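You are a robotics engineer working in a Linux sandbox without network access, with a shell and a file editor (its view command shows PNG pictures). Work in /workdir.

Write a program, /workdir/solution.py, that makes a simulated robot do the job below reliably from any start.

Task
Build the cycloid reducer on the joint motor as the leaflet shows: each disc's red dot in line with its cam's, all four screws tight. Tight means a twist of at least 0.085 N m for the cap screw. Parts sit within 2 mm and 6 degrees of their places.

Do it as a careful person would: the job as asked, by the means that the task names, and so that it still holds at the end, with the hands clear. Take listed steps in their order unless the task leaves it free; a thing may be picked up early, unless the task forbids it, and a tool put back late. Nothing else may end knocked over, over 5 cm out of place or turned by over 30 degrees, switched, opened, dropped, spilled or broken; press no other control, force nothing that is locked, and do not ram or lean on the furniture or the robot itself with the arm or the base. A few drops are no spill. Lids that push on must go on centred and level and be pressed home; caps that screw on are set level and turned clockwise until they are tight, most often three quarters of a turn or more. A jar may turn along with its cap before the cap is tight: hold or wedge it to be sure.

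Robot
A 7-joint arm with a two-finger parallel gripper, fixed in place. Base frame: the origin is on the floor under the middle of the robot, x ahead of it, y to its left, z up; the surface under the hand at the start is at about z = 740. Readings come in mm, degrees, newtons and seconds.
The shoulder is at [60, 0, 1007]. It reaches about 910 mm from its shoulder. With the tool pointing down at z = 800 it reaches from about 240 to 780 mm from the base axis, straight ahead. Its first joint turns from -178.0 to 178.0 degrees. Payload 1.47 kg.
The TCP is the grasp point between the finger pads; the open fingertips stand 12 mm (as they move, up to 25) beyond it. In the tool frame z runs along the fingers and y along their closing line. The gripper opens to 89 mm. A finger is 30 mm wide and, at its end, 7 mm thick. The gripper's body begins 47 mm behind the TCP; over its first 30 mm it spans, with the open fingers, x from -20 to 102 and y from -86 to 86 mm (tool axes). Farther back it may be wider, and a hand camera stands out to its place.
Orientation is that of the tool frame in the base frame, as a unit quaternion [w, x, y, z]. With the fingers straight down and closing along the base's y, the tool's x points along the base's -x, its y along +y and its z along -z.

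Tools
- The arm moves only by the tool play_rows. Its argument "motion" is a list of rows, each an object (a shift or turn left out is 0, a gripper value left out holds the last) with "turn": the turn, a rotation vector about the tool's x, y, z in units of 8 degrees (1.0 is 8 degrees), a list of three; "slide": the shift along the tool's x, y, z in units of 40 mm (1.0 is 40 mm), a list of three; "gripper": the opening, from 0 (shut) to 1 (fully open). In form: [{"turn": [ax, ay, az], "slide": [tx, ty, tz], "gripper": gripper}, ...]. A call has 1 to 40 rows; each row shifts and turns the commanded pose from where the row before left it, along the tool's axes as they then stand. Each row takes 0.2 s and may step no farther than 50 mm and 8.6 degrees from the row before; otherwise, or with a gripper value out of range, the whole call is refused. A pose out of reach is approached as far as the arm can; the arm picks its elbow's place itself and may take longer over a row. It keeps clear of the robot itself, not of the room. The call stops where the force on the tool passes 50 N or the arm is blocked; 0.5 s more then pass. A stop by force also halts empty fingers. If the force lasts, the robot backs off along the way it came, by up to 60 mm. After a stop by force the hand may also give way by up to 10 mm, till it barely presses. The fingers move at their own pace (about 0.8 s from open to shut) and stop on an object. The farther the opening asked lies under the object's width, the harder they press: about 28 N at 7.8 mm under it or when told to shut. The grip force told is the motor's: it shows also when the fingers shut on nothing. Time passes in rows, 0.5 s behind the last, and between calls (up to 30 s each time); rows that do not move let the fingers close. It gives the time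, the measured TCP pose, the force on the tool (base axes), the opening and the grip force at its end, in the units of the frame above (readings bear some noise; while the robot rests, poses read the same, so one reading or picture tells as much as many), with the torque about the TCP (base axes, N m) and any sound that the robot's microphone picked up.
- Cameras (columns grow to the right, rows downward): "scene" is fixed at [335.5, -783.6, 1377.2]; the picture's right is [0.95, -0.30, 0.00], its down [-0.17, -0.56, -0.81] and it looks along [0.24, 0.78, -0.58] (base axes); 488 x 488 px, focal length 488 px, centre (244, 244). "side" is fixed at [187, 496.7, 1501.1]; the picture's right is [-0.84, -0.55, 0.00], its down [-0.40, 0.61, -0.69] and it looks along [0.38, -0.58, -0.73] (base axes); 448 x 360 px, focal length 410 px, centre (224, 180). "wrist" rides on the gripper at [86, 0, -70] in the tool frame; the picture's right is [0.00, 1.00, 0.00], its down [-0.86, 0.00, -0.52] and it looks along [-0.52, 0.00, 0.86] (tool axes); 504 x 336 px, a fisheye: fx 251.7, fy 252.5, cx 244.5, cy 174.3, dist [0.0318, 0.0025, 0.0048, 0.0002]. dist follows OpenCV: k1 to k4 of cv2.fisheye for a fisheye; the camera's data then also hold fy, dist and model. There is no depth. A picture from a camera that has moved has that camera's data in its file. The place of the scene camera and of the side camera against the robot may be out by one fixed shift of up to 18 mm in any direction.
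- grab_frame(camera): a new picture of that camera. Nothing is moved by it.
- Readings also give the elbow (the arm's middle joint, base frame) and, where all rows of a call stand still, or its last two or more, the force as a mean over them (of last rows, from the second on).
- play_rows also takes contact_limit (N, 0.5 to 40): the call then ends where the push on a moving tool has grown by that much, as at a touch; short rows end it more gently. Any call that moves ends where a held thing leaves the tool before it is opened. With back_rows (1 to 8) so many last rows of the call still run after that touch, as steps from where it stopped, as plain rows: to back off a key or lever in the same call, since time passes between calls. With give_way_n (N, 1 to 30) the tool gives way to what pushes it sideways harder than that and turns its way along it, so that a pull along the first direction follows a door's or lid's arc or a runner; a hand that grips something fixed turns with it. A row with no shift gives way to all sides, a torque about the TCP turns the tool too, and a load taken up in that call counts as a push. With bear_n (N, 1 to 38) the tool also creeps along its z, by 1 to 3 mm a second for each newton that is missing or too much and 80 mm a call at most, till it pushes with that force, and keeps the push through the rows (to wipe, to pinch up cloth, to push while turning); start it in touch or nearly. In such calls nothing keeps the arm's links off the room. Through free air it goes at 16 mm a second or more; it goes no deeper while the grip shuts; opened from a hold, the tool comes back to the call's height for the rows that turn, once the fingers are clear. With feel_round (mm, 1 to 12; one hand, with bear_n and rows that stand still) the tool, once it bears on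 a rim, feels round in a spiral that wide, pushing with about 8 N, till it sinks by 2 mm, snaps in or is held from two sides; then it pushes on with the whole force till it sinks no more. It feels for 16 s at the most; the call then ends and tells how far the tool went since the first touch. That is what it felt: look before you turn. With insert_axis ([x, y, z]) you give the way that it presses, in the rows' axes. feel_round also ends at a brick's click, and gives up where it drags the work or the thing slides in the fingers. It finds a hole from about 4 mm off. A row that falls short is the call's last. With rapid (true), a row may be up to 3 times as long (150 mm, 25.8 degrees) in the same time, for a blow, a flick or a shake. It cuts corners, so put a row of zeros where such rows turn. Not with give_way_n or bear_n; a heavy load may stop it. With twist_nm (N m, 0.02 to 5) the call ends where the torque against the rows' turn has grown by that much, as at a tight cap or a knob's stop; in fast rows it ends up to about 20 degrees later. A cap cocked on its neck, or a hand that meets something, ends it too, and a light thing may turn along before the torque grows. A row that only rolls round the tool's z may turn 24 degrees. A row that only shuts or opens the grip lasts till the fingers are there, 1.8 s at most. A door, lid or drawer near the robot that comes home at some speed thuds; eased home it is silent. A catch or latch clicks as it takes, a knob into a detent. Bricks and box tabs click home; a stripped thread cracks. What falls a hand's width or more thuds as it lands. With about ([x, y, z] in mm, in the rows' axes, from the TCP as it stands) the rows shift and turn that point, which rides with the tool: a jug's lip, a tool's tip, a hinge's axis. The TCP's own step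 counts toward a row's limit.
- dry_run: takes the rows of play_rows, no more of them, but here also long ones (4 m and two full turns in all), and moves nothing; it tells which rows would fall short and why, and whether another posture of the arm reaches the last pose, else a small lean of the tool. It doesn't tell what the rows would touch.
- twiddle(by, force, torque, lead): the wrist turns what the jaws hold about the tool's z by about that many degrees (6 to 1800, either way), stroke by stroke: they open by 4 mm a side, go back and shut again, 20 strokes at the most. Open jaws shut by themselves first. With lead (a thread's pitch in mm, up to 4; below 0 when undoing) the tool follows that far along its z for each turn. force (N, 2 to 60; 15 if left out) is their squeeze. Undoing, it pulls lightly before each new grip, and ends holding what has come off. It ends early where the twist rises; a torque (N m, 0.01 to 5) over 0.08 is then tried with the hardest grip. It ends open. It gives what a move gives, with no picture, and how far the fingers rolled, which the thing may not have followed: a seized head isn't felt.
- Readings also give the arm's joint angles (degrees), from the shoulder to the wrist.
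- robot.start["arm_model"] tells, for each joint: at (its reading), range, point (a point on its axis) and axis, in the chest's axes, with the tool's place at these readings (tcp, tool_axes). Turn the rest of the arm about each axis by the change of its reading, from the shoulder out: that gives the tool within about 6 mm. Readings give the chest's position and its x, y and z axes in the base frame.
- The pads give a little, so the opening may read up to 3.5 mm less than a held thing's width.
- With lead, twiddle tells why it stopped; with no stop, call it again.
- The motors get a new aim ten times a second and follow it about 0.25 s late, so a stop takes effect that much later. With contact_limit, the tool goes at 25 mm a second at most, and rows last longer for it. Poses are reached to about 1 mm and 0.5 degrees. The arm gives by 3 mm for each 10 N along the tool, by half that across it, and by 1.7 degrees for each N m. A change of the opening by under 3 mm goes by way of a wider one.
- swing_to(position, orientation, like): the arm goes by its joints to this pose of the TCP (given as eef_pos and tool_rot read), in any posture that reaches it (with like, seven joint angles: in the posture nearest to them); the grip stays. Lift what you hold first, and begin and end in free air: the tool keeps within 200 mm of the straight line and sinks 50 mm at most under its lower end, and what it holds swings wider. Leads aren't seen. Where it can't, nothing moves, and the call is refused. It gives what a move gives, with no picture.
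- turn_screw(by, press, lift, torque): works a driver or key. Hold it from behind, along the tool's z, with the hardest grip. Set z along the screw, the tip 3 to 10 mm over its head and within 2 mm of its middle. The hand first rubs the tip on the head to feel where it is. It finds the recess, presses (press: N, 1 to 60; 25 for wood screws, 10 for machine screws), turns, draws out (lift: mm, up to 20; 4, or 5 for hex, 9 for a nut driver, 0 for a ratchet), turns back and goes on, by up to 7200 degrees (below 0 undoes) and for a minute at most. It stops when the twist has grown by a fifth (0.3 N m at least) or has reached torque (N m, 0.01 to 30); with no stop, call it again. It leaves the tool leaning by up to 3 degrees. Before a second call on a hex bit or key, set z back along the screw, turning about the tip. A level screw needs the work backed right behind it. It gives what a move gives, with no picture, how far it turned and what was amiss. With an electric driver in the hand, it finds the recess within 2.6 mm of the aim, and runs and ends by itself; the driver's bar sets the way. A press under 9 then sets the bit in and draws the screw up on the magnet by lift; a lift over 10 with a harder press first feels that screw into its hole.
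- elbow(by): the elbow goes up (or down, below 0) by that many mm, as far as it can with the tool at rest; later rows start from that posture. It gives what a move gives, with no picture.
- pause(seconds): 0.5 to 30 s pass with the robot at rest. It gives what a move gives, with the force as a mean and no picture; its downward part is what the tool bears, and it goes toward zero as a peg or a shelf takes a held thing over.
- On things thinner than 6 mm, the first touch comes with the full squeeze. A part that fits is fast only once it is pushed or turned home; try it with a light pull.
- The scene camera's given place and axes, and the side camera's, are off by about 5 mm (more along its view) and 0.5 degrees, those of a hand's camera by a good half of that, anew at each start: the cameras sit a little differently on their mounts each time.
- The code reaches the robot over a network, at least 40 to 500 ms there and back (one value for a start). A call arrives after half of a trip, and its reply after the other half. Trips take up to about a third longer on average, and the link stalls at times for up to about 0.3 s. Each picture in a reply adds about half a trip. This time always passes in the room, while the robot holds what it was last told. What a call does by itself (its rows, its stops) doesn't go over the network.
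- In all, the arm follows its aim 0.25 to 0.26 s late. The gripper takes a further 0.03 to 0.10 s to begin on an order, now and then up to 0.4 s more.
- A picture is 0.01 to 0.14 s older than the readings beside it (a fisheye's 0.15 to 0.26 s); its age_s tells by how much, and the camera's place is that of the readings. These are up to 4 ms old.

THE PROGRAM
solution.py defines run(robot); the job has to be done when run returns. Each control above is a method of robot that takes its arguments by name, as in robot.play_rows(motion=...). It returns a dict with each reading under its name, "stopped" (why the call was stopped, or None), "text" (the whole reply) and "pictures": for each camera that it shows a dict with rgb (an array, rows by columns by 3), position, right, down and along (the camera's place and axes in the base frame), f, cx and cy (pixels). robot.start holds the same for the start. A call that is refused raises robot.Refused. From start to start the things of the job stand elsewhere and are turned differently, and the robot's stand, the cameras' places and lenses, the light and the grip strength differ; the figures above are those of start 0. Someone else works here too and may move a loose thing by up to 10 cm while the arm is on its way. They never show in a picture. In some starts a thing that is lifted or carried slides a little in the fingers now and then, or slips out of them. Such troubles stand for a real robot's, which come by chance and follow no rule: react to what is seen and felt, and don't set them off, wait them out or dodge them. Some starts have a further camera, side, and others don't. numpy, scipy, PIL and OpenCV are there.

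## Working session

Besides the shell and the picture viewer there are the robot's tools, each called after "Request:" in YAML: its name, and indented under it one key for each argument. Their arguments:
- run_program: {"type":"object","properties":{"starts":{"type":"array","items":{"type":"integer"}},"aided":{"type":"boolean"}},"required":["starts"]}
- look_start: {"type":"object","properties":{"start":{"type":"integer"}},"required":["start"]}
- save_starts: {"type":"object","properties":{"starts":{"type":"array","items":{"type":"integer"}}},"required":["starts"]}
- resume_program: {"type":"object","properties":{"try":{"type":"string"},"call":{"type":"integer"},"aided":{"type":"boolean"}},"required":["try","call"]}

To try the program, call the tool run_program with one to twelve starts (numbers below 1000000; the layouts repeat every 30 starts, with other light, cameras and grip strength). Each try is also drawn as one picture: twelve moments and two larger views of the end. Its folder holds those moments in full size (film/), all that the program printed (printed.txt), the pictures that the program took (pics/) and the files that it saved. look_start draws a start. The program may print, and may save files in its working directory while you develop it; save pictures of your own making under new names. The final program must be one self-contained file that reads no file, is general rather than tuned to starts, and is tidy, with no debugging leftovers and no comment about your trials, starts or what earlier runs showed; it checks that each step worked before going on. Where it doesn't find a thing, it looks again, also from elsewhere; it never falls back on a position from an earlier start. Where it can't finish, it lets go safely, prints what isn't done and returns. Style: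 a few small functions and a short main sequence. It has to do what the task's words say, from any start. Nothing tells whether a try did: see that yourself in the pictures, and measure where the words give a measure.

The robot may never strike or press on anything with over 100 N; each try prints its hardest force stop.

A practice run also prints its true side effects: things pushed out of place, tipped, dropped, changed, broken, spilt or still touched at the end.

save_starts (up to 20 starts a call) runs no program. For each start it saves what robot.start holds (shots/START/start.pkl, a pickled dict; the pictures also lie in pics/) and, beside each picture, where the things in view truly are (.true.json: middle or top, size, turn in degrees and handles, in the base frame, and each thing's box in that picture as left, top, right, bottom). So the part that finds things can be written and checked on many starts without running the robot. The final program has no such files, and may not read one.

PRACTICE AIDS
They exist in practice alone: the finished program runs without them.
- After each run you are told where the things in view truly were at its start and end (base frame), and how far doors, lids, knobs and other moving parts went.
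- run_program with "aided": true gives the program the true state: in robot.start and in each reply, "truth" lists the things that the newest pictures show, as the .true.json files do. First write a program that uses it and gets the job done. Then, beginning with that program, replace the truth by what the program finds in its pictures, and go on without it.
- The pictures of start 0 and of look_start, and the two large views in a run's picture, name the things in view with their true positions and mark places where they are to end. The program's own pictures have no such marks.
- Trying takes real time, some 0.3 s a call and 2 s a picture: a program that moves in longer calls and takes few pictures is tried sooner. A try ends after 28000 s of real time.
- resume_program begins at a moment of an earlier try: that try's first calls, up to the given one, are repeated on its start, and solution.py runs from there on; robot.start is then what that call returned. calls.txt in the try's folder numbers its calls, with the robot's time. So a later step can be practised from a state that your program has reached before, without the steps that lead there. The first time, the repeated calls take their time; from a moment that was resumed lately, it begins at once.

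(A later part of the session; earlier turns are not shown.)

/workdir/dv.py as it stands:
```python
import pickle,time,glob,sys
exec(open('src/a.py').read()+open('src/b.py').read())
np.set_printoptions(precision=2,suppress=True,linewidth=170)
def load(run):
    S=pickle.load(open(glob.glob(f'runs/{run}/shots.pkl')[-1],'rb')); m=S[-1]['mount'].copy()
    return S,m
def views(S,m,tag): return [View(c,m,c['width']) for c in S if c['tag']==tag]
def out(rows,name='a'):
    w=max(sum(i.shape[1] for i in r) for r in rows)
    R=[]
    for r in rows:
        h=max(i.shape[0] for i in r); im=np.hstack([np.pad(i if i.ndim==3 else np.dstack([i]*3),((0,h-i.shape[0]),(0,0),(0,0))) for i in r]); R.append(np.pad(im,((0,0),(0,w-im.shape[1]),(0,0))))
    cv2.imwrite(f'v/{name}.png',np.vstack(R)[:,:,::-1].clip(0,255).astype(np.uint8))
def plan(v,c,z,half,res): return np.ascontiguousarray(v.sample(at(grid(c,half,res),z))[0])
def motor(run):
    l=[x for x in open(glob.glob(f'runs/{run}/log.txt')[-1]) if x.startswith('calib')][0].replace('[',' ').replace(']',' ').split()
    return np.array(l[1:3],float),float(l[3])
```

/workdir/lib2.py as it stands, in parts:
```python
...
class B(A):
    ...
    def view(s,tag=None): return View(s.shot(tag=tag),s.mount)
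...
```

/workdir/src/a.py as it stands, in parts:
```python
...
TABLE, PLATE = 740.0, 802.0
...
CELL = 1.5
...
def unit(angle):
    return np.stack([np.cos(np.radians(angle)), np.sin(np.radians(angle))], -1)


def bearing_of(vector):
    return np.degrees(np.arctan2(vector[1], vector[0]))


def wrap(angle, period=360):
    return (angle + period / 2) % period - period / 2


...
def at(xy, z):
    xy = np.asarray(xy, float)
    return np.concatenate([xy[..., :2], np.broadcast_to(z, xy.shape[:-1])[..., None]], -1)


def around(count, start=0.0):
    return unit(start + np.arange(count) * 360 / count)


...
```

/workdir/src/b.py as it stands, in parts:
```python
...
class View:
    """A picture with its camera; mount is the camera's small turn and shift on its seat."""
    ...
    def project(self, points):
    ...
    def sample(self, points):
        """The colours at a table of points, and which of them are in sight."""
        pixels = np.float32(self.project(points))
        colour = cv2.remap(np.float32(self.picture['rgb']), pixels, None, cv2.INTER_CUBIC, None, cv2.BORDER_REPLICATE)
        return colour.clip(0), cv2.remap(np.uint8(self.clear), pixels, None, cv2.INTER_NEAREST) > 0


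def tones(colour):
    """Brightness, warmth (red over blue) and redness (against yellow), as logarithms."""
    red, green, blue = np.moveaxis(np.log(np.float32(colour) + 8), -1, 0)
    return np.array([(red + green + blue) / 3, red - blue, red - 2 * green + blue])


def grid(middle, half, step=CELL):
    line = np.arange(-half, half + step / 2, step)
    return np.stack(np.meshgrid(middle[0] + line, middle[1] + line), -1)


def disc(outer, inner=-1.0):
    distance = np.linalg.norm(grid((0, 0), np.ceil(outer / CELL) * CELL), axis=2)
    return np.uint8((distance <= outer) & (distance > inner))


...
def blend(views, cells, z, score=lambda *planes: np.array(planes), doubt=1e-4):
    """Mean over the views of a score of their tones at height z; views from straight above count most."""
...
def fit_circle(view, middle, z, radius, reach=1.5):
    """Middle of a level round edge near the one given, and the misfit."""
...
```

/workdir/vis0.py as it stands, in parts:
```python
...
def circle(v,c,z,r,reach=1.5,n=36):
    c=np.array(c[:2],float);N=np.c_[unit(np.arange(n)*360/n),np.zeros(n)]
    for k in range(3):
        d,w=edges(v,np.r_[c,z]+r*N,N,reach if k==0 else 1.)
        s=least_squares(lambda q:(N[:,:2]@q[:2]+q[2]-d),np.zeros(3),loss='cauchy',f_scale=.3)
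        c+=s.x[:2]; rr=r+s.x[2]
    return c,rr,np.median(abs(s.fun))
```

```bash
cd /workdir && cut -c1-170 runs/007_start0/log.txt | grep -v "  up" | head -45; echo; sed -n '/^def run/,$p' runs/008_start0/solution.py | head -70; cut -c1-150 runs/008_start0/log.txt | grep -v "  up" | head -60; grep -h "held disc" runs/011_*/log.txt | awk 'NR%6==1'
```

```text
brass [ 738.43884693 -215.62501118] 9.773490361994682 0.18944026854374862 6.480681690290283 78.69951215624062
  fine 2 [-0.54  0.13 -0.68] 0.22
grip t 16.7 [737.8, -215.6, 766.4] F [-0.2, 0.6, 0.2] M [0.01, 0.0, 0.0] w 20.0 27.9 None ['mean force: [-0.09, -0.01, 0.14]']
lifted t 18.1 [736.4, -215.3, 899.9] F [0.9, 0.0, -0.2] M [-0.01, -0.03, 0.0] w 20.0 27.7 None []
hole [-0.10915433 -1.86066113] 26.399999999999977
  fine 2 [-0.03 -0.11  0.6 ] 0.17
try 0 (0, 0) bottom 819.7 t 27.0 [607.5, -71.5, 846.1] F [0.3, -1.9, 0.6] M [-0.05, -0.01, 0.0] w 20.0 27.7 None []
  fine 4 [-0.32 -0.24 -1.1 ] -0.25
try 3 (0, 0) bottom 820.5 t 33.4 [607.6, -71.8, 846.9] F [2.8, 0.2, 0.7] M [0.02, -0.1, -0.01] w 20.0 28.2 None []
  fine 4 [-0.64 -0.08 -0.2 ] -0.31
try -3 (0, 0) bottom 820.1 t 39.6 [607.3, -71.7, 846.5] F [3.2, -1.5, 1.4] M [-0.03, -0.06, 0.02] w 20.0 27.8 None []
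  fine 4 [ 1.39 -0.58 -0.7 ] 0.07
try 6 (0, 0) bottom 819.2 t 46.1 [608.2, -71.8, 845.6] F [-2.1, 1.3, -0.4] M [0.04, 0.02, -0.05] w 20.0 27.0 None []
  fine 1 [ 0.16 -0.06  0.6 ] 0.12
try -6 (0, 0) bottom 820.2 t 50.4 [607.7, -72.5, 846.6] F [1.2, 1.8, 0.7] M [0.03, 0.0, -0.03] w 20.0 28.1 None []
  fine 4 [-0.53  0.16 -0.1 ] 0.16
try 10 (0, 0) bottom 819.5 t 57.0 [608.0, -71.9, 845.9] F [0.7, 0.8, 0.7] M [0.02, -0.04, -0.05] w 20.0 27.9 None []
  fine 2 [-0.13 -0.11 -0.3 ] 0.17
try 0 (1, 0) bottom 829.6 t 61.7 [608.4, -71.4, 856.0] F [-0.2, 0.3, -0.3] M [0.03, 0.01, 0.02] w 20.0 27.7 stopped in row 5: the force on the tool changed by as much as 
  feel bottom 801.9 t 65.5 [608.0, -71.5, 828.3] F [0.1, 0.3, 1.1] M [0.05, -0.01, 0.03] w 20.0 28.1 stopped in row 3: it sank and bears again, or is held from two sides;
  fine 1 [ 0.07 -0.11  0.  ] 0.17
try 0 (0, 1.5) bottom 819.1 t 70.2 [607.8, -71.4, 845.5] F [1.2, -1.8, -0.1] M [-0.05, -0.02, -0.01] w 20.0 27.6 None []
  fine 2 [-0.13 -0.11 -0.1 ] 0.06
try 0 (-2.5, 0) bottom 822.1 t 75.1 [607.4, -71.5, 848.5] F [4.0, -0.8, 1.5] M [-0.03, -0.11, 0.01] w 20.0 27.7 None []
  fine 4 [-0.83 -0.31 -0.1 ] 0.09
  feel bottom 800.9 t 88.4 [608.5, -71.3, 827.3] F [-0.9, 0.4, 0.7] M [0.0, 0.03, 0.04] w 20.0 27.6 stopped in row 3: it sank and bears again, or is held from two sides; 
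open t 89.4 [609.6, -71.8, 827.4] F [-0.1, 0.9, 0.3] M [0.0, 0.0, 0.01] w 30.3 0.1 None ['mean force: [-0.05, 0.21, 0.09]']
disc [681.11244803  86.48235286] 9.985077070405307 0.07964366211148802 21.82128127222576 107.31986435095948
  fine 2 [-0.71  1.02  0.13] -0.2
grip t 106.7 [680.7, 87.3, 763.3] F [1.1, 0.0, 0.1] M [-0.04, 0.02, -0.02] w 59.0 27.0 None ['mean force: [-0.14, 0.06, 0.13]']
lifted t 108.2 [681.5, 87.4, 900.3] F [-0.1, -0.2, -0.4] M [-0.01, 0.05, -0.02] w 59.0 27.7 None []
held disc [-0.17309129  1.27888358] [-0.61517678 -0.6783935 ] 10.773804430335849 107.02899647999804 107.31986435095948
h1 -128.34980543443515
  fine 4 [-0.94  0.66 -0.1 ] -0.42
try (0, 0) bottom 801.9 t 119.6 [605.0, -71.9, 825.2] F [1.3, 1.7, 2.3] M [0.14, 0.0, 0.04] w 59.0 27.8 None []
  fine 4 [ 0.26 -0.64 -0.9 ] -0.25
try (1, 0) bottom 811.4 t 125.2 [606.7, -72.0, 834.7] F [-1.6, 0.0, -0.2] M [0.01, 0.06, -0.01] w 59.0 27.5 stopped in row 3: the force on the tool changed by as much as 
  feel bottom 801.3 t 128.0 [606.1, -71.3, 824.6] F [0.2, -0.5, 0.2] M [-0.08, 0.03, -0.02] w 59.0 27.5 stopped in row 3: it sank and bears again, or is held from two sid
  fine 3 [ 0.06  0.06 -0.4 ] 0.14
try (0, 1.5) bottom 811.8 t 132.8 [606.5, -70.4, 835.1] F [-1.6, -0.1, 0.4] M [0.0, 0.01, -0.01] w 59.0 27.7 stopped in row 4: the force on the tool changed by as much as
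  feel bottom 801.4 t 136.4 [606.4, -71.5, 824.7] F [-0.1, -0.8, 0.4] M [-0.01, -0.07, 0.02] w 59.0 27.9 stopped in row 3: it sank and bears again, or is held from two si
  fine 3 [-0.14 -0.04  0.7 ] 0.15
try (-2.5, 0) bottom 812.0 t 141.2 [603.3, -71.4, 835.3] F [1.0, 0.9, -0.3] M [-0.04, -0.02, 0.0] w 59.0 27.9 stopped in row 4: the force on the tool changed by as much a
  feel bottom 801.0 t 146.7 [605.0, -72.2, 824.3] F [0.3, -0.7, 0.4] M [-0.08, -0.08, -0.01] w 59.0 27.3 stopped in row 3: it sank and bears again, or is held from two si
  fine 1 [-0.34  0.16 -0.5 ] 0.29

def run(robot):
    a=B(robot); a.mount=np.array([.02,.29,.04,-.5,2.33,-2.05])
    a.last=robot.pause(seconds=.5)
    v=a.nadir([743,-131],900,-20)
    c,r,e=circle(v,[743,-131],749.3,9.7,1.5); d=red(v,c,750,10); yaw=ang(d-c); log('black',c,r,e,np.linalg.norm(d-c),yaw)
    a.up(900)
    p,h=a.pick(c,-20,20,742)
    hole=(c-2*unit(yaw)-p[:2])@rot2(h); hole[1]=(-2*unit(yaw-h))[1]; dz=p[2]-740
    h1=h+(90-yaw); seat(a,M-rot2(h1)@hole,h1,dz,834,810,'black'); a.grip(30); a.up(900)
    a.nadir(M,950,0); a.up(900)
    v=a.nadir([438,200],910,20)
    c,r,e=circle(v,[438,200],749.5,10.3,1.5); d=red(v,c,750,30); yaw=ang(d-c); log('disc',c,r,e,np.linalg.norm(d-c),yaw)
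    a.up(900)
    p,h=a.pick(c,yaw-90+3*360/14,59.5,742)
    v=a.view('held')
    dz=p[2]-740; P,R=pose(a.last); c2,r,e=circle(v,P[:2],P[2]-dz+9.5,10.3,2.5); d=red(v,c2,P[2]-dz+10,30); log('held disc',(c2-P[:2])@rot2(h),(c-p[:2])@rot2(h),r,ang(d-c2),yaw)
    hole=(c2-P[:2])@rot2(h); h1=h+(90-yaw)
    seat(a,M+[0,2]-rot2(h1)@hole,h1,dz,825,810,'disc2'); a.grip(72); a.up(900)
    a.nadir(M,950,0); a.up(900)
    rollers=[(724,-2,0),(425,-71,0),(487,-92,-20),(737,-82,0),(484,-15,-80),(454,-20,-60),(766,80,-50),(795,105,None)]
    for k,(x,y,h) in zip((6,2,0,4,1,3,5,7),rollers):
        t=0
        if h is None: h=0;t=15
        v=a.nadir([x,y],930,azim([x,y]),20); c,r,e=circle(v,[x,y],783.5,5.5,1.5); log('roller',c,r,e); a.up(900)
        if t:
            z=775+25; a.go([*c,900],0,t,grip=26); p=np.r_[c,779]-20*down(0,t)[:,2]; a.go(p+[0,0,20],0,t); a.fine(p,0,t); p=pose(a.grip(0))[0]; a.up(900)
            off=c-p[:2]; a.go([700,200,900],0,t);a.go([700,200,p[2]+8],0,t); show('down',a.descend(12,3)); c=pose(a.last)[0][:2]+off; a.grip(26); a.up(900)
            v=a.nadir(c,930,0,20); c,r,e=circle(v,c,783.5,5.5,2.5); log('roller',c,r,e); a.up(900)
        p,h=a.pick(c,h,12,775); dz=p[2]-740; hole=np.array([((c-p[:2])@rot2(h))[0],0])
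        h1=(45*k+90+90)%180-90
        seat(a,M+35*unit(45*k)-rot2(h1)@hole,h1,dz,826,786,f'roller{k}'); a.grip(18); a.up(900)
    a.nadir(M,960,0); a.up(900)
    v=a.nadir([524,-180],930,0); c,r,e=circle(v,[524,-180],794.3,11,1.5); log('flange',c,r,e); a.up(900)
    for h in (-60,-30):
        a.go([*(c+10*unit(h)),840],h,still=1); a.view('pins')
    p,h=a.pick(c,-30,24,780); dz=p[2]-740; hole=np.array([((c-p[:2])@rot2(h))[0],0]); a.view('held')
    h1=h-4
    seat(a,M-rot2(h1)@hole,h1,dz,826,800,'flange'); a.grip(36); a.up(910)
    a.nadir(M,990,0); a.up(910)
    v=a.nadir([673,-148],930,-45); c,r,e=circle(v,[673,-148],750,18.3,1.5); log('bearing',c,r,e); a.up(910)
    p,h=a.pick(c,45,40,742,8); dz=p[2]-740; hole=np.array([((c-p[:2])@rot2(h))[0],0])
    seat(a,M-rot2(h)@hole,h,dz,862,828,'bearing'); a.grip(50); a.up(910)
    a.nadir(M,990,0); a.up(910)
    a.save()
black [ 742.05486468 -130.71470776] 9.481863878614218 0.09168313790498986 6.368711766497434 -9.440934820296722
  fine 1 [ 0.05 -0.09 -0.98] -0.28
grip t 190.2 [741.8, -130.9, 765.5] F [0.0, 0.1, -0.4] M [0.01, -0.01, 0.03] w 20.0 27.7 None ['mean force: [0.04, 0.02, 0.21]', 'stops so far: 1, the
lifted t 191.5 [739.9, -133.2, 898.5] F [0.0, 0.1, 0.3] M [0.0, 0.03, -0.01] w 20.0 28.0 None ['stops so far: 1, the hardest at 50 N']
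  fine 2 [-0.02  0.49 -1.3 ] 0.24
black bottom 831.5 t 199.0 [606.6, -68.6, 857.0] F [-0.4, -2.2, 1.1] M [-0.07, 0.01, 0.0] w 20.0 27.7 stopped in row 5: the force on the tool changed 
  feel bottom 825.7 t 201.5 [607.2, -68.9, 851.2] F [-0.4, -1.9, 0.7] M [0.03, 0.04, 0.02] w 20.0 28.0 stopped in row 3: it sank and bears again, or i
disc [439.15423544 200.56593757] 9.957898860310456 0.06131678595333975 21.970805788111225 35.16632256749908
  fine 2 [-0.45  1.43  0.33] 0.09
grip t 216.6 [439.2, 201.9, 763.7] F [0.0, -1.3, 0.7] M [0.03, 0.03, 0.01] w 59.2 28.2 None ['mean force: [-0.21, -0.25, 0.54]', 'stops so far: 1, the
lifted t 217.9 [438.9, 202.0, 898.3] F [0.2, -0.6, -2.0] M [0.01, -0.02, 0.0] w 59.2 27.9 None ['stops so far: 1, the hardest at 50 N']
held disc [-1.51780314 -0.66682448] [-0.55487338 -1.21405622] 10.783513304240728 35.75743444953965 35.16632256749908
  fine 1 [0.27 0.09 0.7 ] -0.11
disc2 bottom 812.3 t 224.5 [606.4, -67.4, 836.0] F [-0.2, -0.7, 1.7] M [-0.07, -0.01, 0.0] w 59.2 27.8 None ['stops so far: 1, the hardest at 50 N']
  press bottom 812.3 t 226.1 [606.6, -67.4, 836.0] F [-4.3, -0.1, 10.5] M [0.01, 0.14, -0.02] w 59.2 28.0 None ['mean force: [-3.45, -0.02, 9.69]', 's
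roller [723.51282383  -1.65249574] 5.893105594853095 0.08810184866546597
  fine 2 [ 0.59 -0.15 -0.74] 0.24
grip t 240.3 [724.1, -1.6, 799.1] F [0.0, 0.1, 0.5] M [0.03, -0.02, 0.03] w 12.0 28.2 None ['mean force: [-0.07, 0.13, 0.08]', 'stops so far: 1, the h
lifted t 241.6 [721.7, -2.4, 902.9] F [0.9, 0.4, 0.2] M [0.01, 0.02, 0.0] w 12.0 28.2 None ['stops so far: 1, the hardest at 50 N']
  fine 3 [0.56 0.42 0.5 ] 0.29
roller6 bottom 812.4 t 249.2 [609.9, -105.4, 871.5] F [1.1, 0.8, 0.0] M [0.01, -0.03, 0.01] w 12.0 28.0 stopped in row 10: the force on the tool chang
  feel bottom 800.1 t 255.1 [609.7, -107.4, 859.2] F [-0.4, 0.0, 1.3] M [0.03, 0.0, -0.01] w 12.0 28.2 stopped in row 3: it sank and bears again, or i
roller [425.33242811 -70.81137348] 5.754667016012522 0.14533298398747713
  fine 2 [-0.03  0.31  1.16] 0.3
grip t 264.8 [425.4, -70.5, 801.2] F [0.4, 0.7, 0.1] M [0.02, 0.01, 0.03] w 11.7 27.2 None ['mean force: [0.17, 0.28, 0.21]', 'stops so far: 1, the ha
lifted t 266.0 [425.9, -69.3, 899.6] F [-0.6, 0.1, -0.5] M [-0.01, 0.03, -0.02] w 11.7 27.5 None ['stops so far: 1, the hardest at 50 N']
  fine 3 [ 0.38 -1.58 -0.4 ] 0.28
roller2 bottom 822.8 t 272.7 [606.4, -36.7, 884.0] F [0.6, -0.6, 0.7] M [0.0, -0.02, -0.01] w 11.7 27.7 stopped in row 5: the force on the tool change
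  feel bottom 790.9 t 280.2 [608.9, -33.5, 852.1] F [0.5, -0.3, 1.2] M [-0.02, 0.01, -0.02] w 11.7 27.5 stopped in row 3: it sank and bears again, or 
roller [487.27029034 -91.90968997] 5.670633885701007 0.20778724748300723
  fine 1 [0.33 0.41 0.76] -0.21
grip t 289.5 [487.5, -91.3, 800.7] F [0.5, -1.0, -0.1] M [-0.03, -0.02, -0.01] w 12.0 27.7 None ['mean force: [0.14, -0.18, 0.01]', 'stops so far: 1, 
lifted t 290.6 [487.2, -90.9, 903.3] F [0.2, -0.2, -0.7] M [-0.01, 0.02, 0.01] w 12.0 28.0 None ['stops so far: 1, the hardest at 50 N']
  fine 1 [ 0.35 -0.48  1.  ] -0.12
roller0 bottom 792.2 t 299.6 [643.0, -70.4, 852.9] F [-0.6, 0.2, 0.7] M [0.01, -0.02, -0.02] w 12.0 28.1 stopped in row 20: the force on the tool chan
  feel bottom 788.4 t 316.8 [640.6, -69.3, 849.1] F [2.2, -0.4, 7.0] M [0.04, -0.08, 0.01] w 11.4 28.7 None ['mean force: [-1.45, -0.3, 7.42]', 'the t
roller [736.96269139 -82.20977606] 5.78722810516646 0.10477721939813733
  fine 2 [-0.66 -0.49 -0.54] 0.16
grip t 328.7 [737.1, -82.4, 799.3] F [0.7, 0.1, 0.3] M [0.01, 0.01, 0.02] w 12.1 27.5 None ['mean force: [0.17, 0.0, 0.15]', 'stops so far: 1, the har
lifted t 330.0 [735.5, -82.0, 900.1] F [1.1, 0.0, 0.0] M [0.0, 0.02, 0.04] w 12.1 27.6 None ['stops so far: 1, the hardest at 50 N']
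  fine 3 [ 0.15 -0.64  0.1 ] -0.34
roller4 bottom 811.0 t 339.1 [571.7, -70.6, 870.3] F [-1.4, -0.3, 0.8] M [0.02, 0.05, 0.0] w 12.1 28.0 stopped in row 11: the force on the tool change
  feel bottom 791.8 t 344.0 [571.5, -72.1, 851.1] F [-1.6, 0.2, 0.4] M [-0.01, 0.03, 0.01] w 12.1 28.0 stopped in row 3: it sank and bears again, or i
roller [484.32243881 -14.98496514] 5.932913655384158 0.03865370415479691
  fine 2 [ 0.38 -0.12  0.16] 0.15
grip t 356.7 [484.7, -15.7, 799.9] F [0.0, -1.6, 2.9] M [-0.05, 0.02, 0.01] w 12.0 28.3 None ['mean force: [-0.34, -0.63, 1.31]', 'stops so far: 1, th
lifted t 357.9 [484.9, -17.8, 900.2] F [-0.2, -0.1, -0.7] M [-0.01, 0.04, -0.02] w 12.0 27.6 None ['stops so far: 1, the hardest at 50 N']
  fine 3 [-0.84  0.12  0.2 ] -0.03
roller1 bottom 792.4 t 367.8 [631.7, -47.0, 852.3] F [1.9, 1.5, 0.0] M [0.12, -0.1, 0.01] w 12.0 28.5 stopped in row 20: the force on the tool changed
  feel bottom 788.8 t 385.0 [635.6, -46.0, 848.7] F [-6.0, -3.2, 11.2] M [-0.13, 0.32, 0.0] w 12.0 28.2 None ['mean force: [-0.43, 0.12, 7.54]', 'the 
roller [454.55915043 -19.79546965] 5.872283556520005 0.09226111615066102
  fine 2 [-0.26  0.3   0.76] -0.14
grip t 397.8 [454.3, -19.5, 800.7] F [0.6, 0.7, -0.3] M [-0.02, 0.02, 0.02] w 12.1 27.5 None ['mean force: [-0.1, 0.1, 0.04]', 'stops so far: 1, the h
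lifted t 399.7 [454.5, -19.5, 900.5] F [0.4, -0.2, 0.1] M [-0.02, 0.01, 0.0] w 12.1 27.6 None ['stops so far: 1, the hardest at 50 N']
  fine 3 [ 0.27 -0.36 -0.3 ] 0.06
roller3 bottom 822.7 t 408.2 [582.6, -46.3, 883.4] F [-0.3, -0.8, 0.1] M [0.01, 0.06, -0.03] w 12.1 27.9 stopped in row 5: the force on the tool chang
  feel bottom 789.4 t 420.6 [581.0, -45.2, 850.1] F [0.2, -0.2, 0.7] M [0.01, 0.03, -0.01] w 11.6 28.2 stopped in row 3: it sank and bears again, or i
roller [765.78670429  79.80115079] 5.944849609216926 0.04908900857397602
  fine 1 [-0.09  0.4   1.56] 0.06
grip t 431.5 [765.6, 80.1, 801.3] F [0.0, -0.9, 0.3] M [-0.01, 0.01, 0.03] w 12.1 27.9 None ['mean force: [0.13, -0.32, 0.1]', 'stops so far: 1, the h
held disc 133.2 59.5 [-0.2 -1.9 20.7] -116 0 None
held disc 131.1 59.1 [ 0.5  0.7 17.7] -141 0 None
held disc 138.5 59.2 [ 1.2 -0.2 15.7] 90 0 None
held disc 128.6 58.9 [-1.5 -1.  18.7] -13 0 None
held disc 139.9 59.0 [ 1.4  2.2 15.4] 63 0 None
held disc 108.3 59.4 [ 1.4 -0.7 18. ] 141 0 None
held disc 155.5 59.4 [-1.   1.2 19.1] 167 0 None
```

```bash
cd /workdir && cat > t4.py <<'EOF'
from dv import *
import json
ims=[]
for s in eval(sys.argv[1]):
    S,m=load(f'011_start{s}'); M,turn=motor(f'011_start{s}'); V=views(S,m,'survey'); T=json.load(open(f'shots/{s%30}/pics/000_scene.true.json'))['things']
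    cells=grid(M,480); t0=time.time()
    ref=np.median(blend(V,grid(M,150,5),TABLE).reshape(3,-1),1)
    bare=lambda l,w,r:(w<ref[1]+.09)&(w>ref[1]-.5)&(l>ref[0]-1)
    H=np.full(cells.shape[:2],TABLE,np.float32)
    free=blend(V,cells,TABLE+3,bare,.1)>.3
    n,lab,st,_=cv2.connectedComponentsWithStats(cv2.morphologyEx(np.uint8(free),cv2.MORPH_OPEN,disc(10)))
    hull=cv2.fillConvexPoly(np.zeros_like(lab,np.uint8),cv2.convexHull(cv2.findNonZero(np.uint8(lab==1+st[1:,4].argmax()))),1)
    lv=[743,752,764,780,800,825,850,875]
    for z,top in zip(lv,lv[1:]):
        H[(blend(V,cells,z,bare)<.2)&(hull>0)]=top
    im=cv2.applyColorMap(np.uint8((H-740)*1.8),cv2.COLORMAP_TURBO)[:,:,::-1].copy(); im[hull==0]=128
    for t in T: cv2.circle(im,tuple(np.int32((np.array(t['centre'][:2])-cells[0,0])/CELL)),4,(255,255,255),1)
    ims.append(im); print(time.time()-t0)
out([ims[:3],ims[3:]])
EOF
python3 t4.py "(42,43,45,46,49,53)"
```

```text
8.002634525299072
9.693276643753052
9.472363948822021
10.393748044967651
12.114098072052002
11.016491174697876
```

View /workdir/v/a.png

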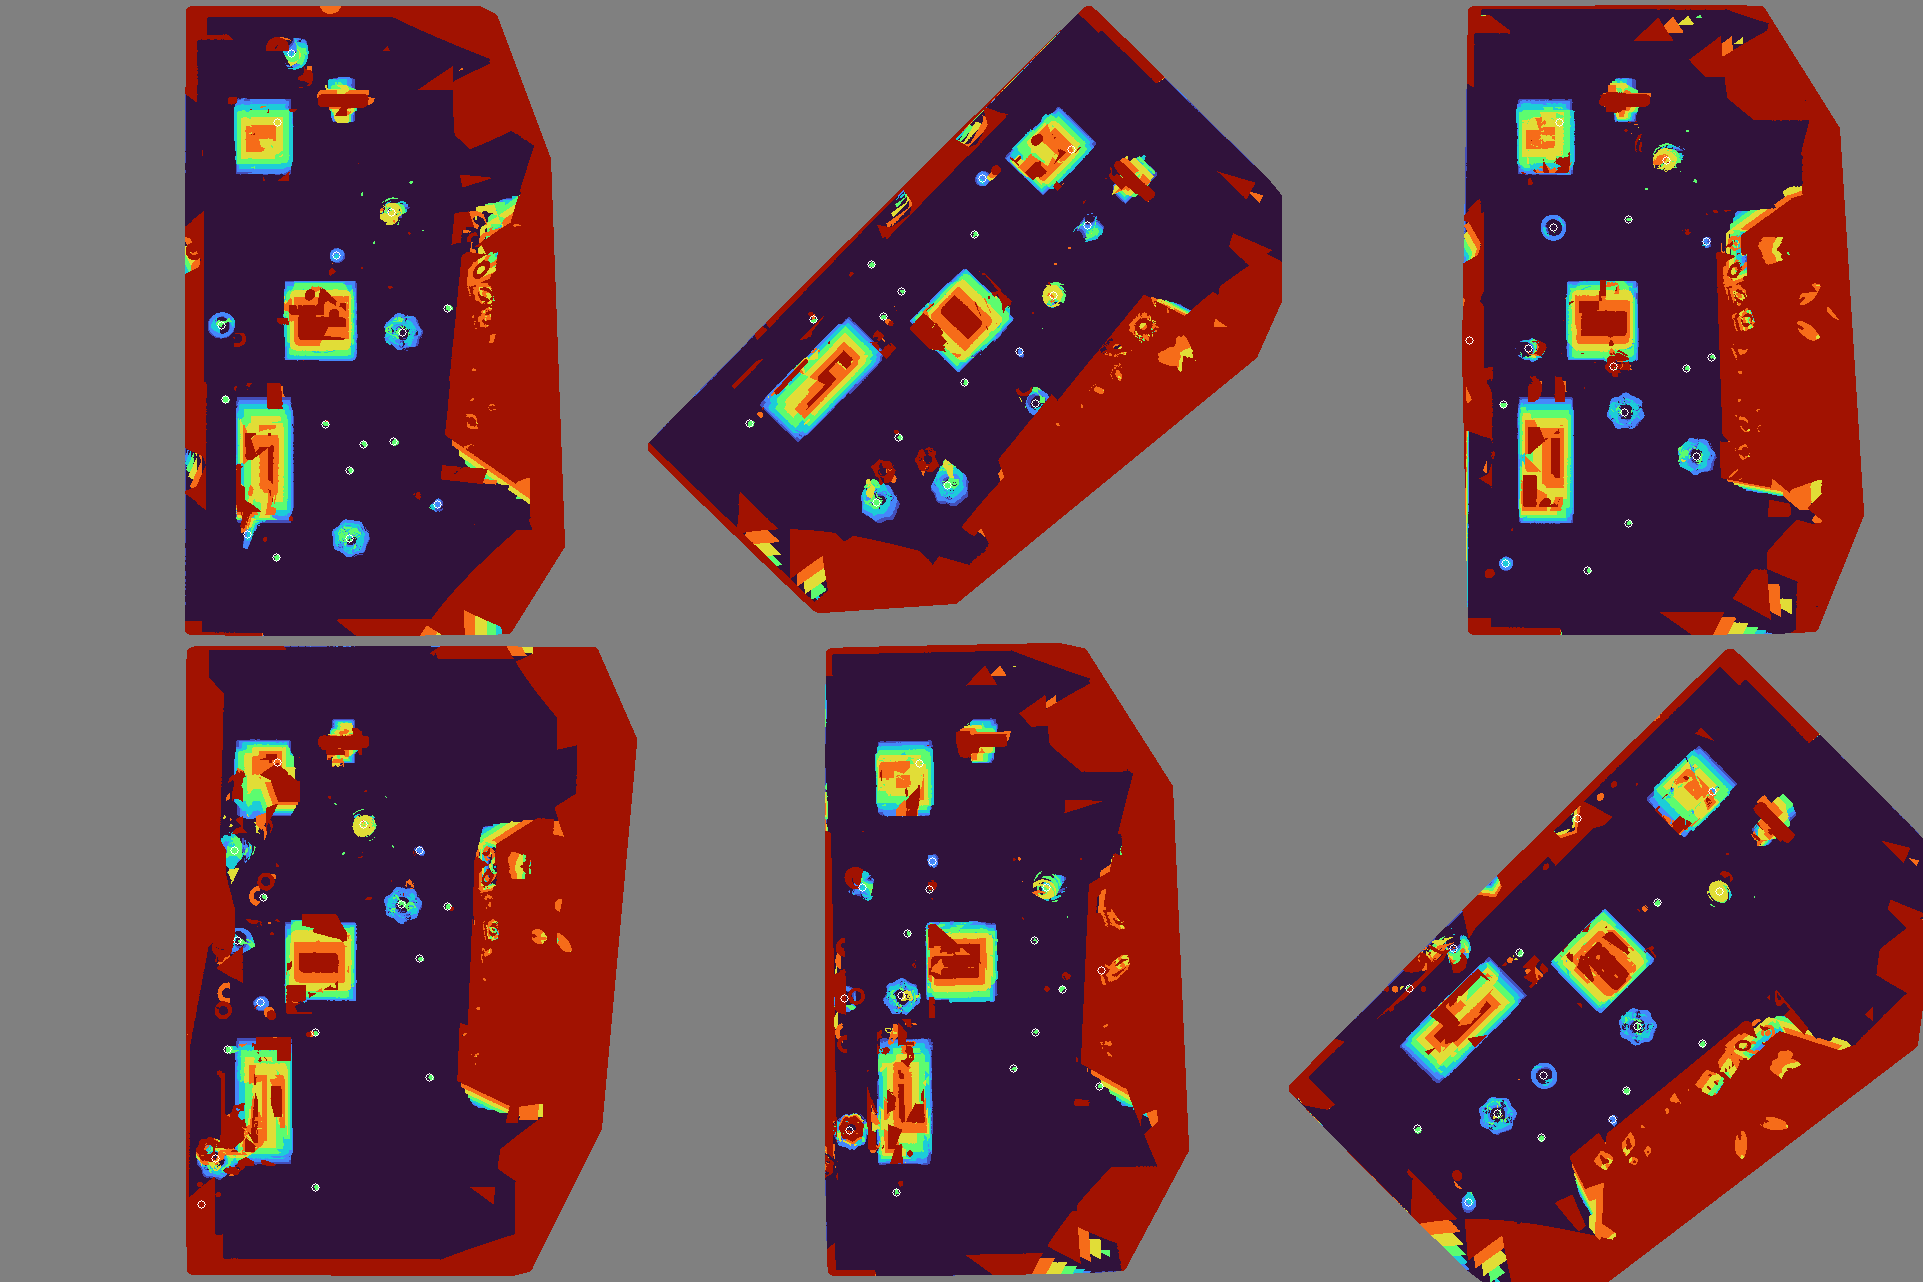

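```bash
cd /workdir && cat > t5.py <<'EOF'
from dv import *
rows=[]
for s in range(42,54):
    S,m=load(f'011_start{s}'); H=[c for c in S if c['tag']=='held flange']
    if not H: continue
    row=[]
    for c in (H[0],H[1],H[2],H[3]):
        U=c['truth']; U=U['things'] if isinstance(U,dict) else U; u=[u for u in U if 'flange' in u['name']][0]
        v=View(c,m,c['width']); h=bearing_of(c['R'][:2,1])+90
        foot=H[0]['tcp'][2]-740; z0=c['tcp'][2]-foot
        ctr=np.array(u['centre'][:2])
        p=v.project(at(ctr+18.4*unit(h),z0+15)).astype(int)
        im=cv2.resize(c['rgb'][p[1]-40:p[1]+30,p[0]-50:p[0]+50],None,fx=2,fy=2,interpolation=cv2.INTER_CUBIC)
        ang=np.arange(-80,80,1.); zs=np.arange(24,-4,-.4)
        P=at(ctr+18.4*unit(h+ang)[None]+0*zs[:,None,None],0); P[...,2]=z0+zs[:,None]
        un=cv2.resize(v.sample(P)[0],None,fx=1.5,fy=2).clip(0,255).astype(np.uint8)
        for k in range(4):
            a=wrap(u['yaw']+45+90*k-h)
            if abs(a)<80: cv2.line(un,(int((a+80)*1.5),0),(int((a+80)*1.5),12),(255,0,0),1)
        row+=[im,un]
    rows.append(row)
out(rows)
EOF
python3 t5.py
```

```text
(no output)
```

View /workdir/v/a.png

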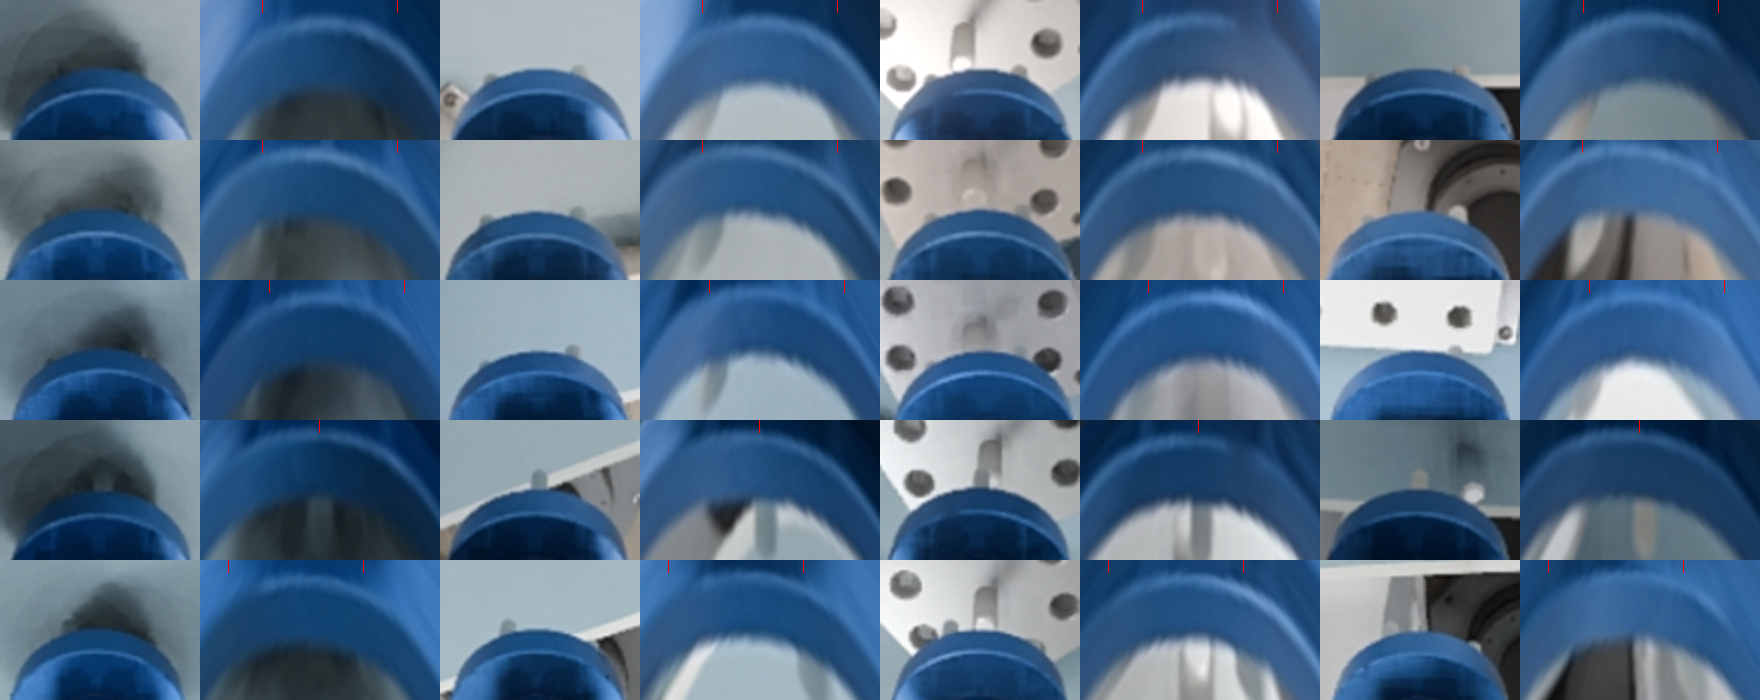

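```bash
cd /workdir && cat > t6.py <<'EOF'
from dv import *
def pin_turn(view, foot, heading, dbg=None):
    rim, misfit = fit_circle(view, foot[:2], foot[2] + 22, 25, 2.5)
    cells = grid(foot, 30, 0.3)
    colour, seen = view.sample(at(cells, foot[2] + 1.5))
    T = tones(colour)
    ahead = (cells - foot[:2]) @ unit(heading) > 5
    back = np.median(T[:, ahead & (np.linalg.norm(cells-foot[:2],axis=2)>22)& (np.linalg.norm(cells-foot[:2],axis=2)<27)], 1)
    open_ = cv2.erode(np.uint8(T[1] > back[1] - 0.15), np.ones((5, 5))) * ahead
    fg = (abs(T[0]-back[0]) + abs(T[1]-back[1])).clip(0,.15)
    turns = np.arange(0, 90, .5); sc=[]
    for a in turns:
        d = np.linalg.norm(cells[:, :, None] - foot[:2] - 18.4 * around(4, a), axis=3).min(2)
        i, o = open_ * (d < 2.5), open_ * (d > 3) * (d < 6)
        sc.append(((fg - fg[o > 0].mean()) * i).sum() / np.sqrt(i.sum() + 30))
    if dbg is not None: dbg += [colour, fg*open_*1500]
    return turns[np.argmax(sc)], max(sc)
rows=[]
for s in range(42,54):
    S,m=load(f'011_start{s}'); H=[c for c in S if c['tag']=='held flange']
    if not H: continue
    row=[]
    for c in (H[1],H[3],H[5]):
        U=c['truth']; U=U['things'] if isinstance(U,dict) else U; u=[u for u in U if 'flange' in u['name']][0]
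        v=View(c,m,c['width']); h=bearing_of(c['R'][:2,1])+90
        z0=c['tcp'][2]-(H[0]['tcp'][2]-740)
        x=((np.array(u['centre'])-c['tcp'])@c['R'])[0]
        foot=at(c['tcp'][:2]+x*unit(h),z0)
        a,sc=pin_turn(v,foot,h,row); print(s,'rel',round(wrap(u['yaw']+45-h,90)),'err %.1f'%wrap(a-u['yaw']-45,90),'%.2f'%sc, end=' | ')
    rows.append(row); print()
out(rows)
EOF
python3 t6.py
```

```text
42 rel -38 err 0.5 1.09 | 42 rel -38 err -0.5 0.72 | 42 rel -38 err -0.5 1.13 | 
43 rel -38 err 0.0 1.30 | 43 rel -38 err -41.0 0.47 | 43 rel -38 err 2.0 1.01 | 
47 rel -33 err -1.0 0.98 | 47 rel -34 err -2.5 1.17 | 47 rel -34 err -0.5 1.12 | 
48 rel -1 err 2.0 1.19 | 48 rel -1 err 1.0 1.11 | 48 rel 0 err 1.5 0.76 | 
49 rel 29 err 5.5 1.14 | 49 rel 29 err -23.5 0.41 | 49 rel 29 err 2.5 0.97 | 
```

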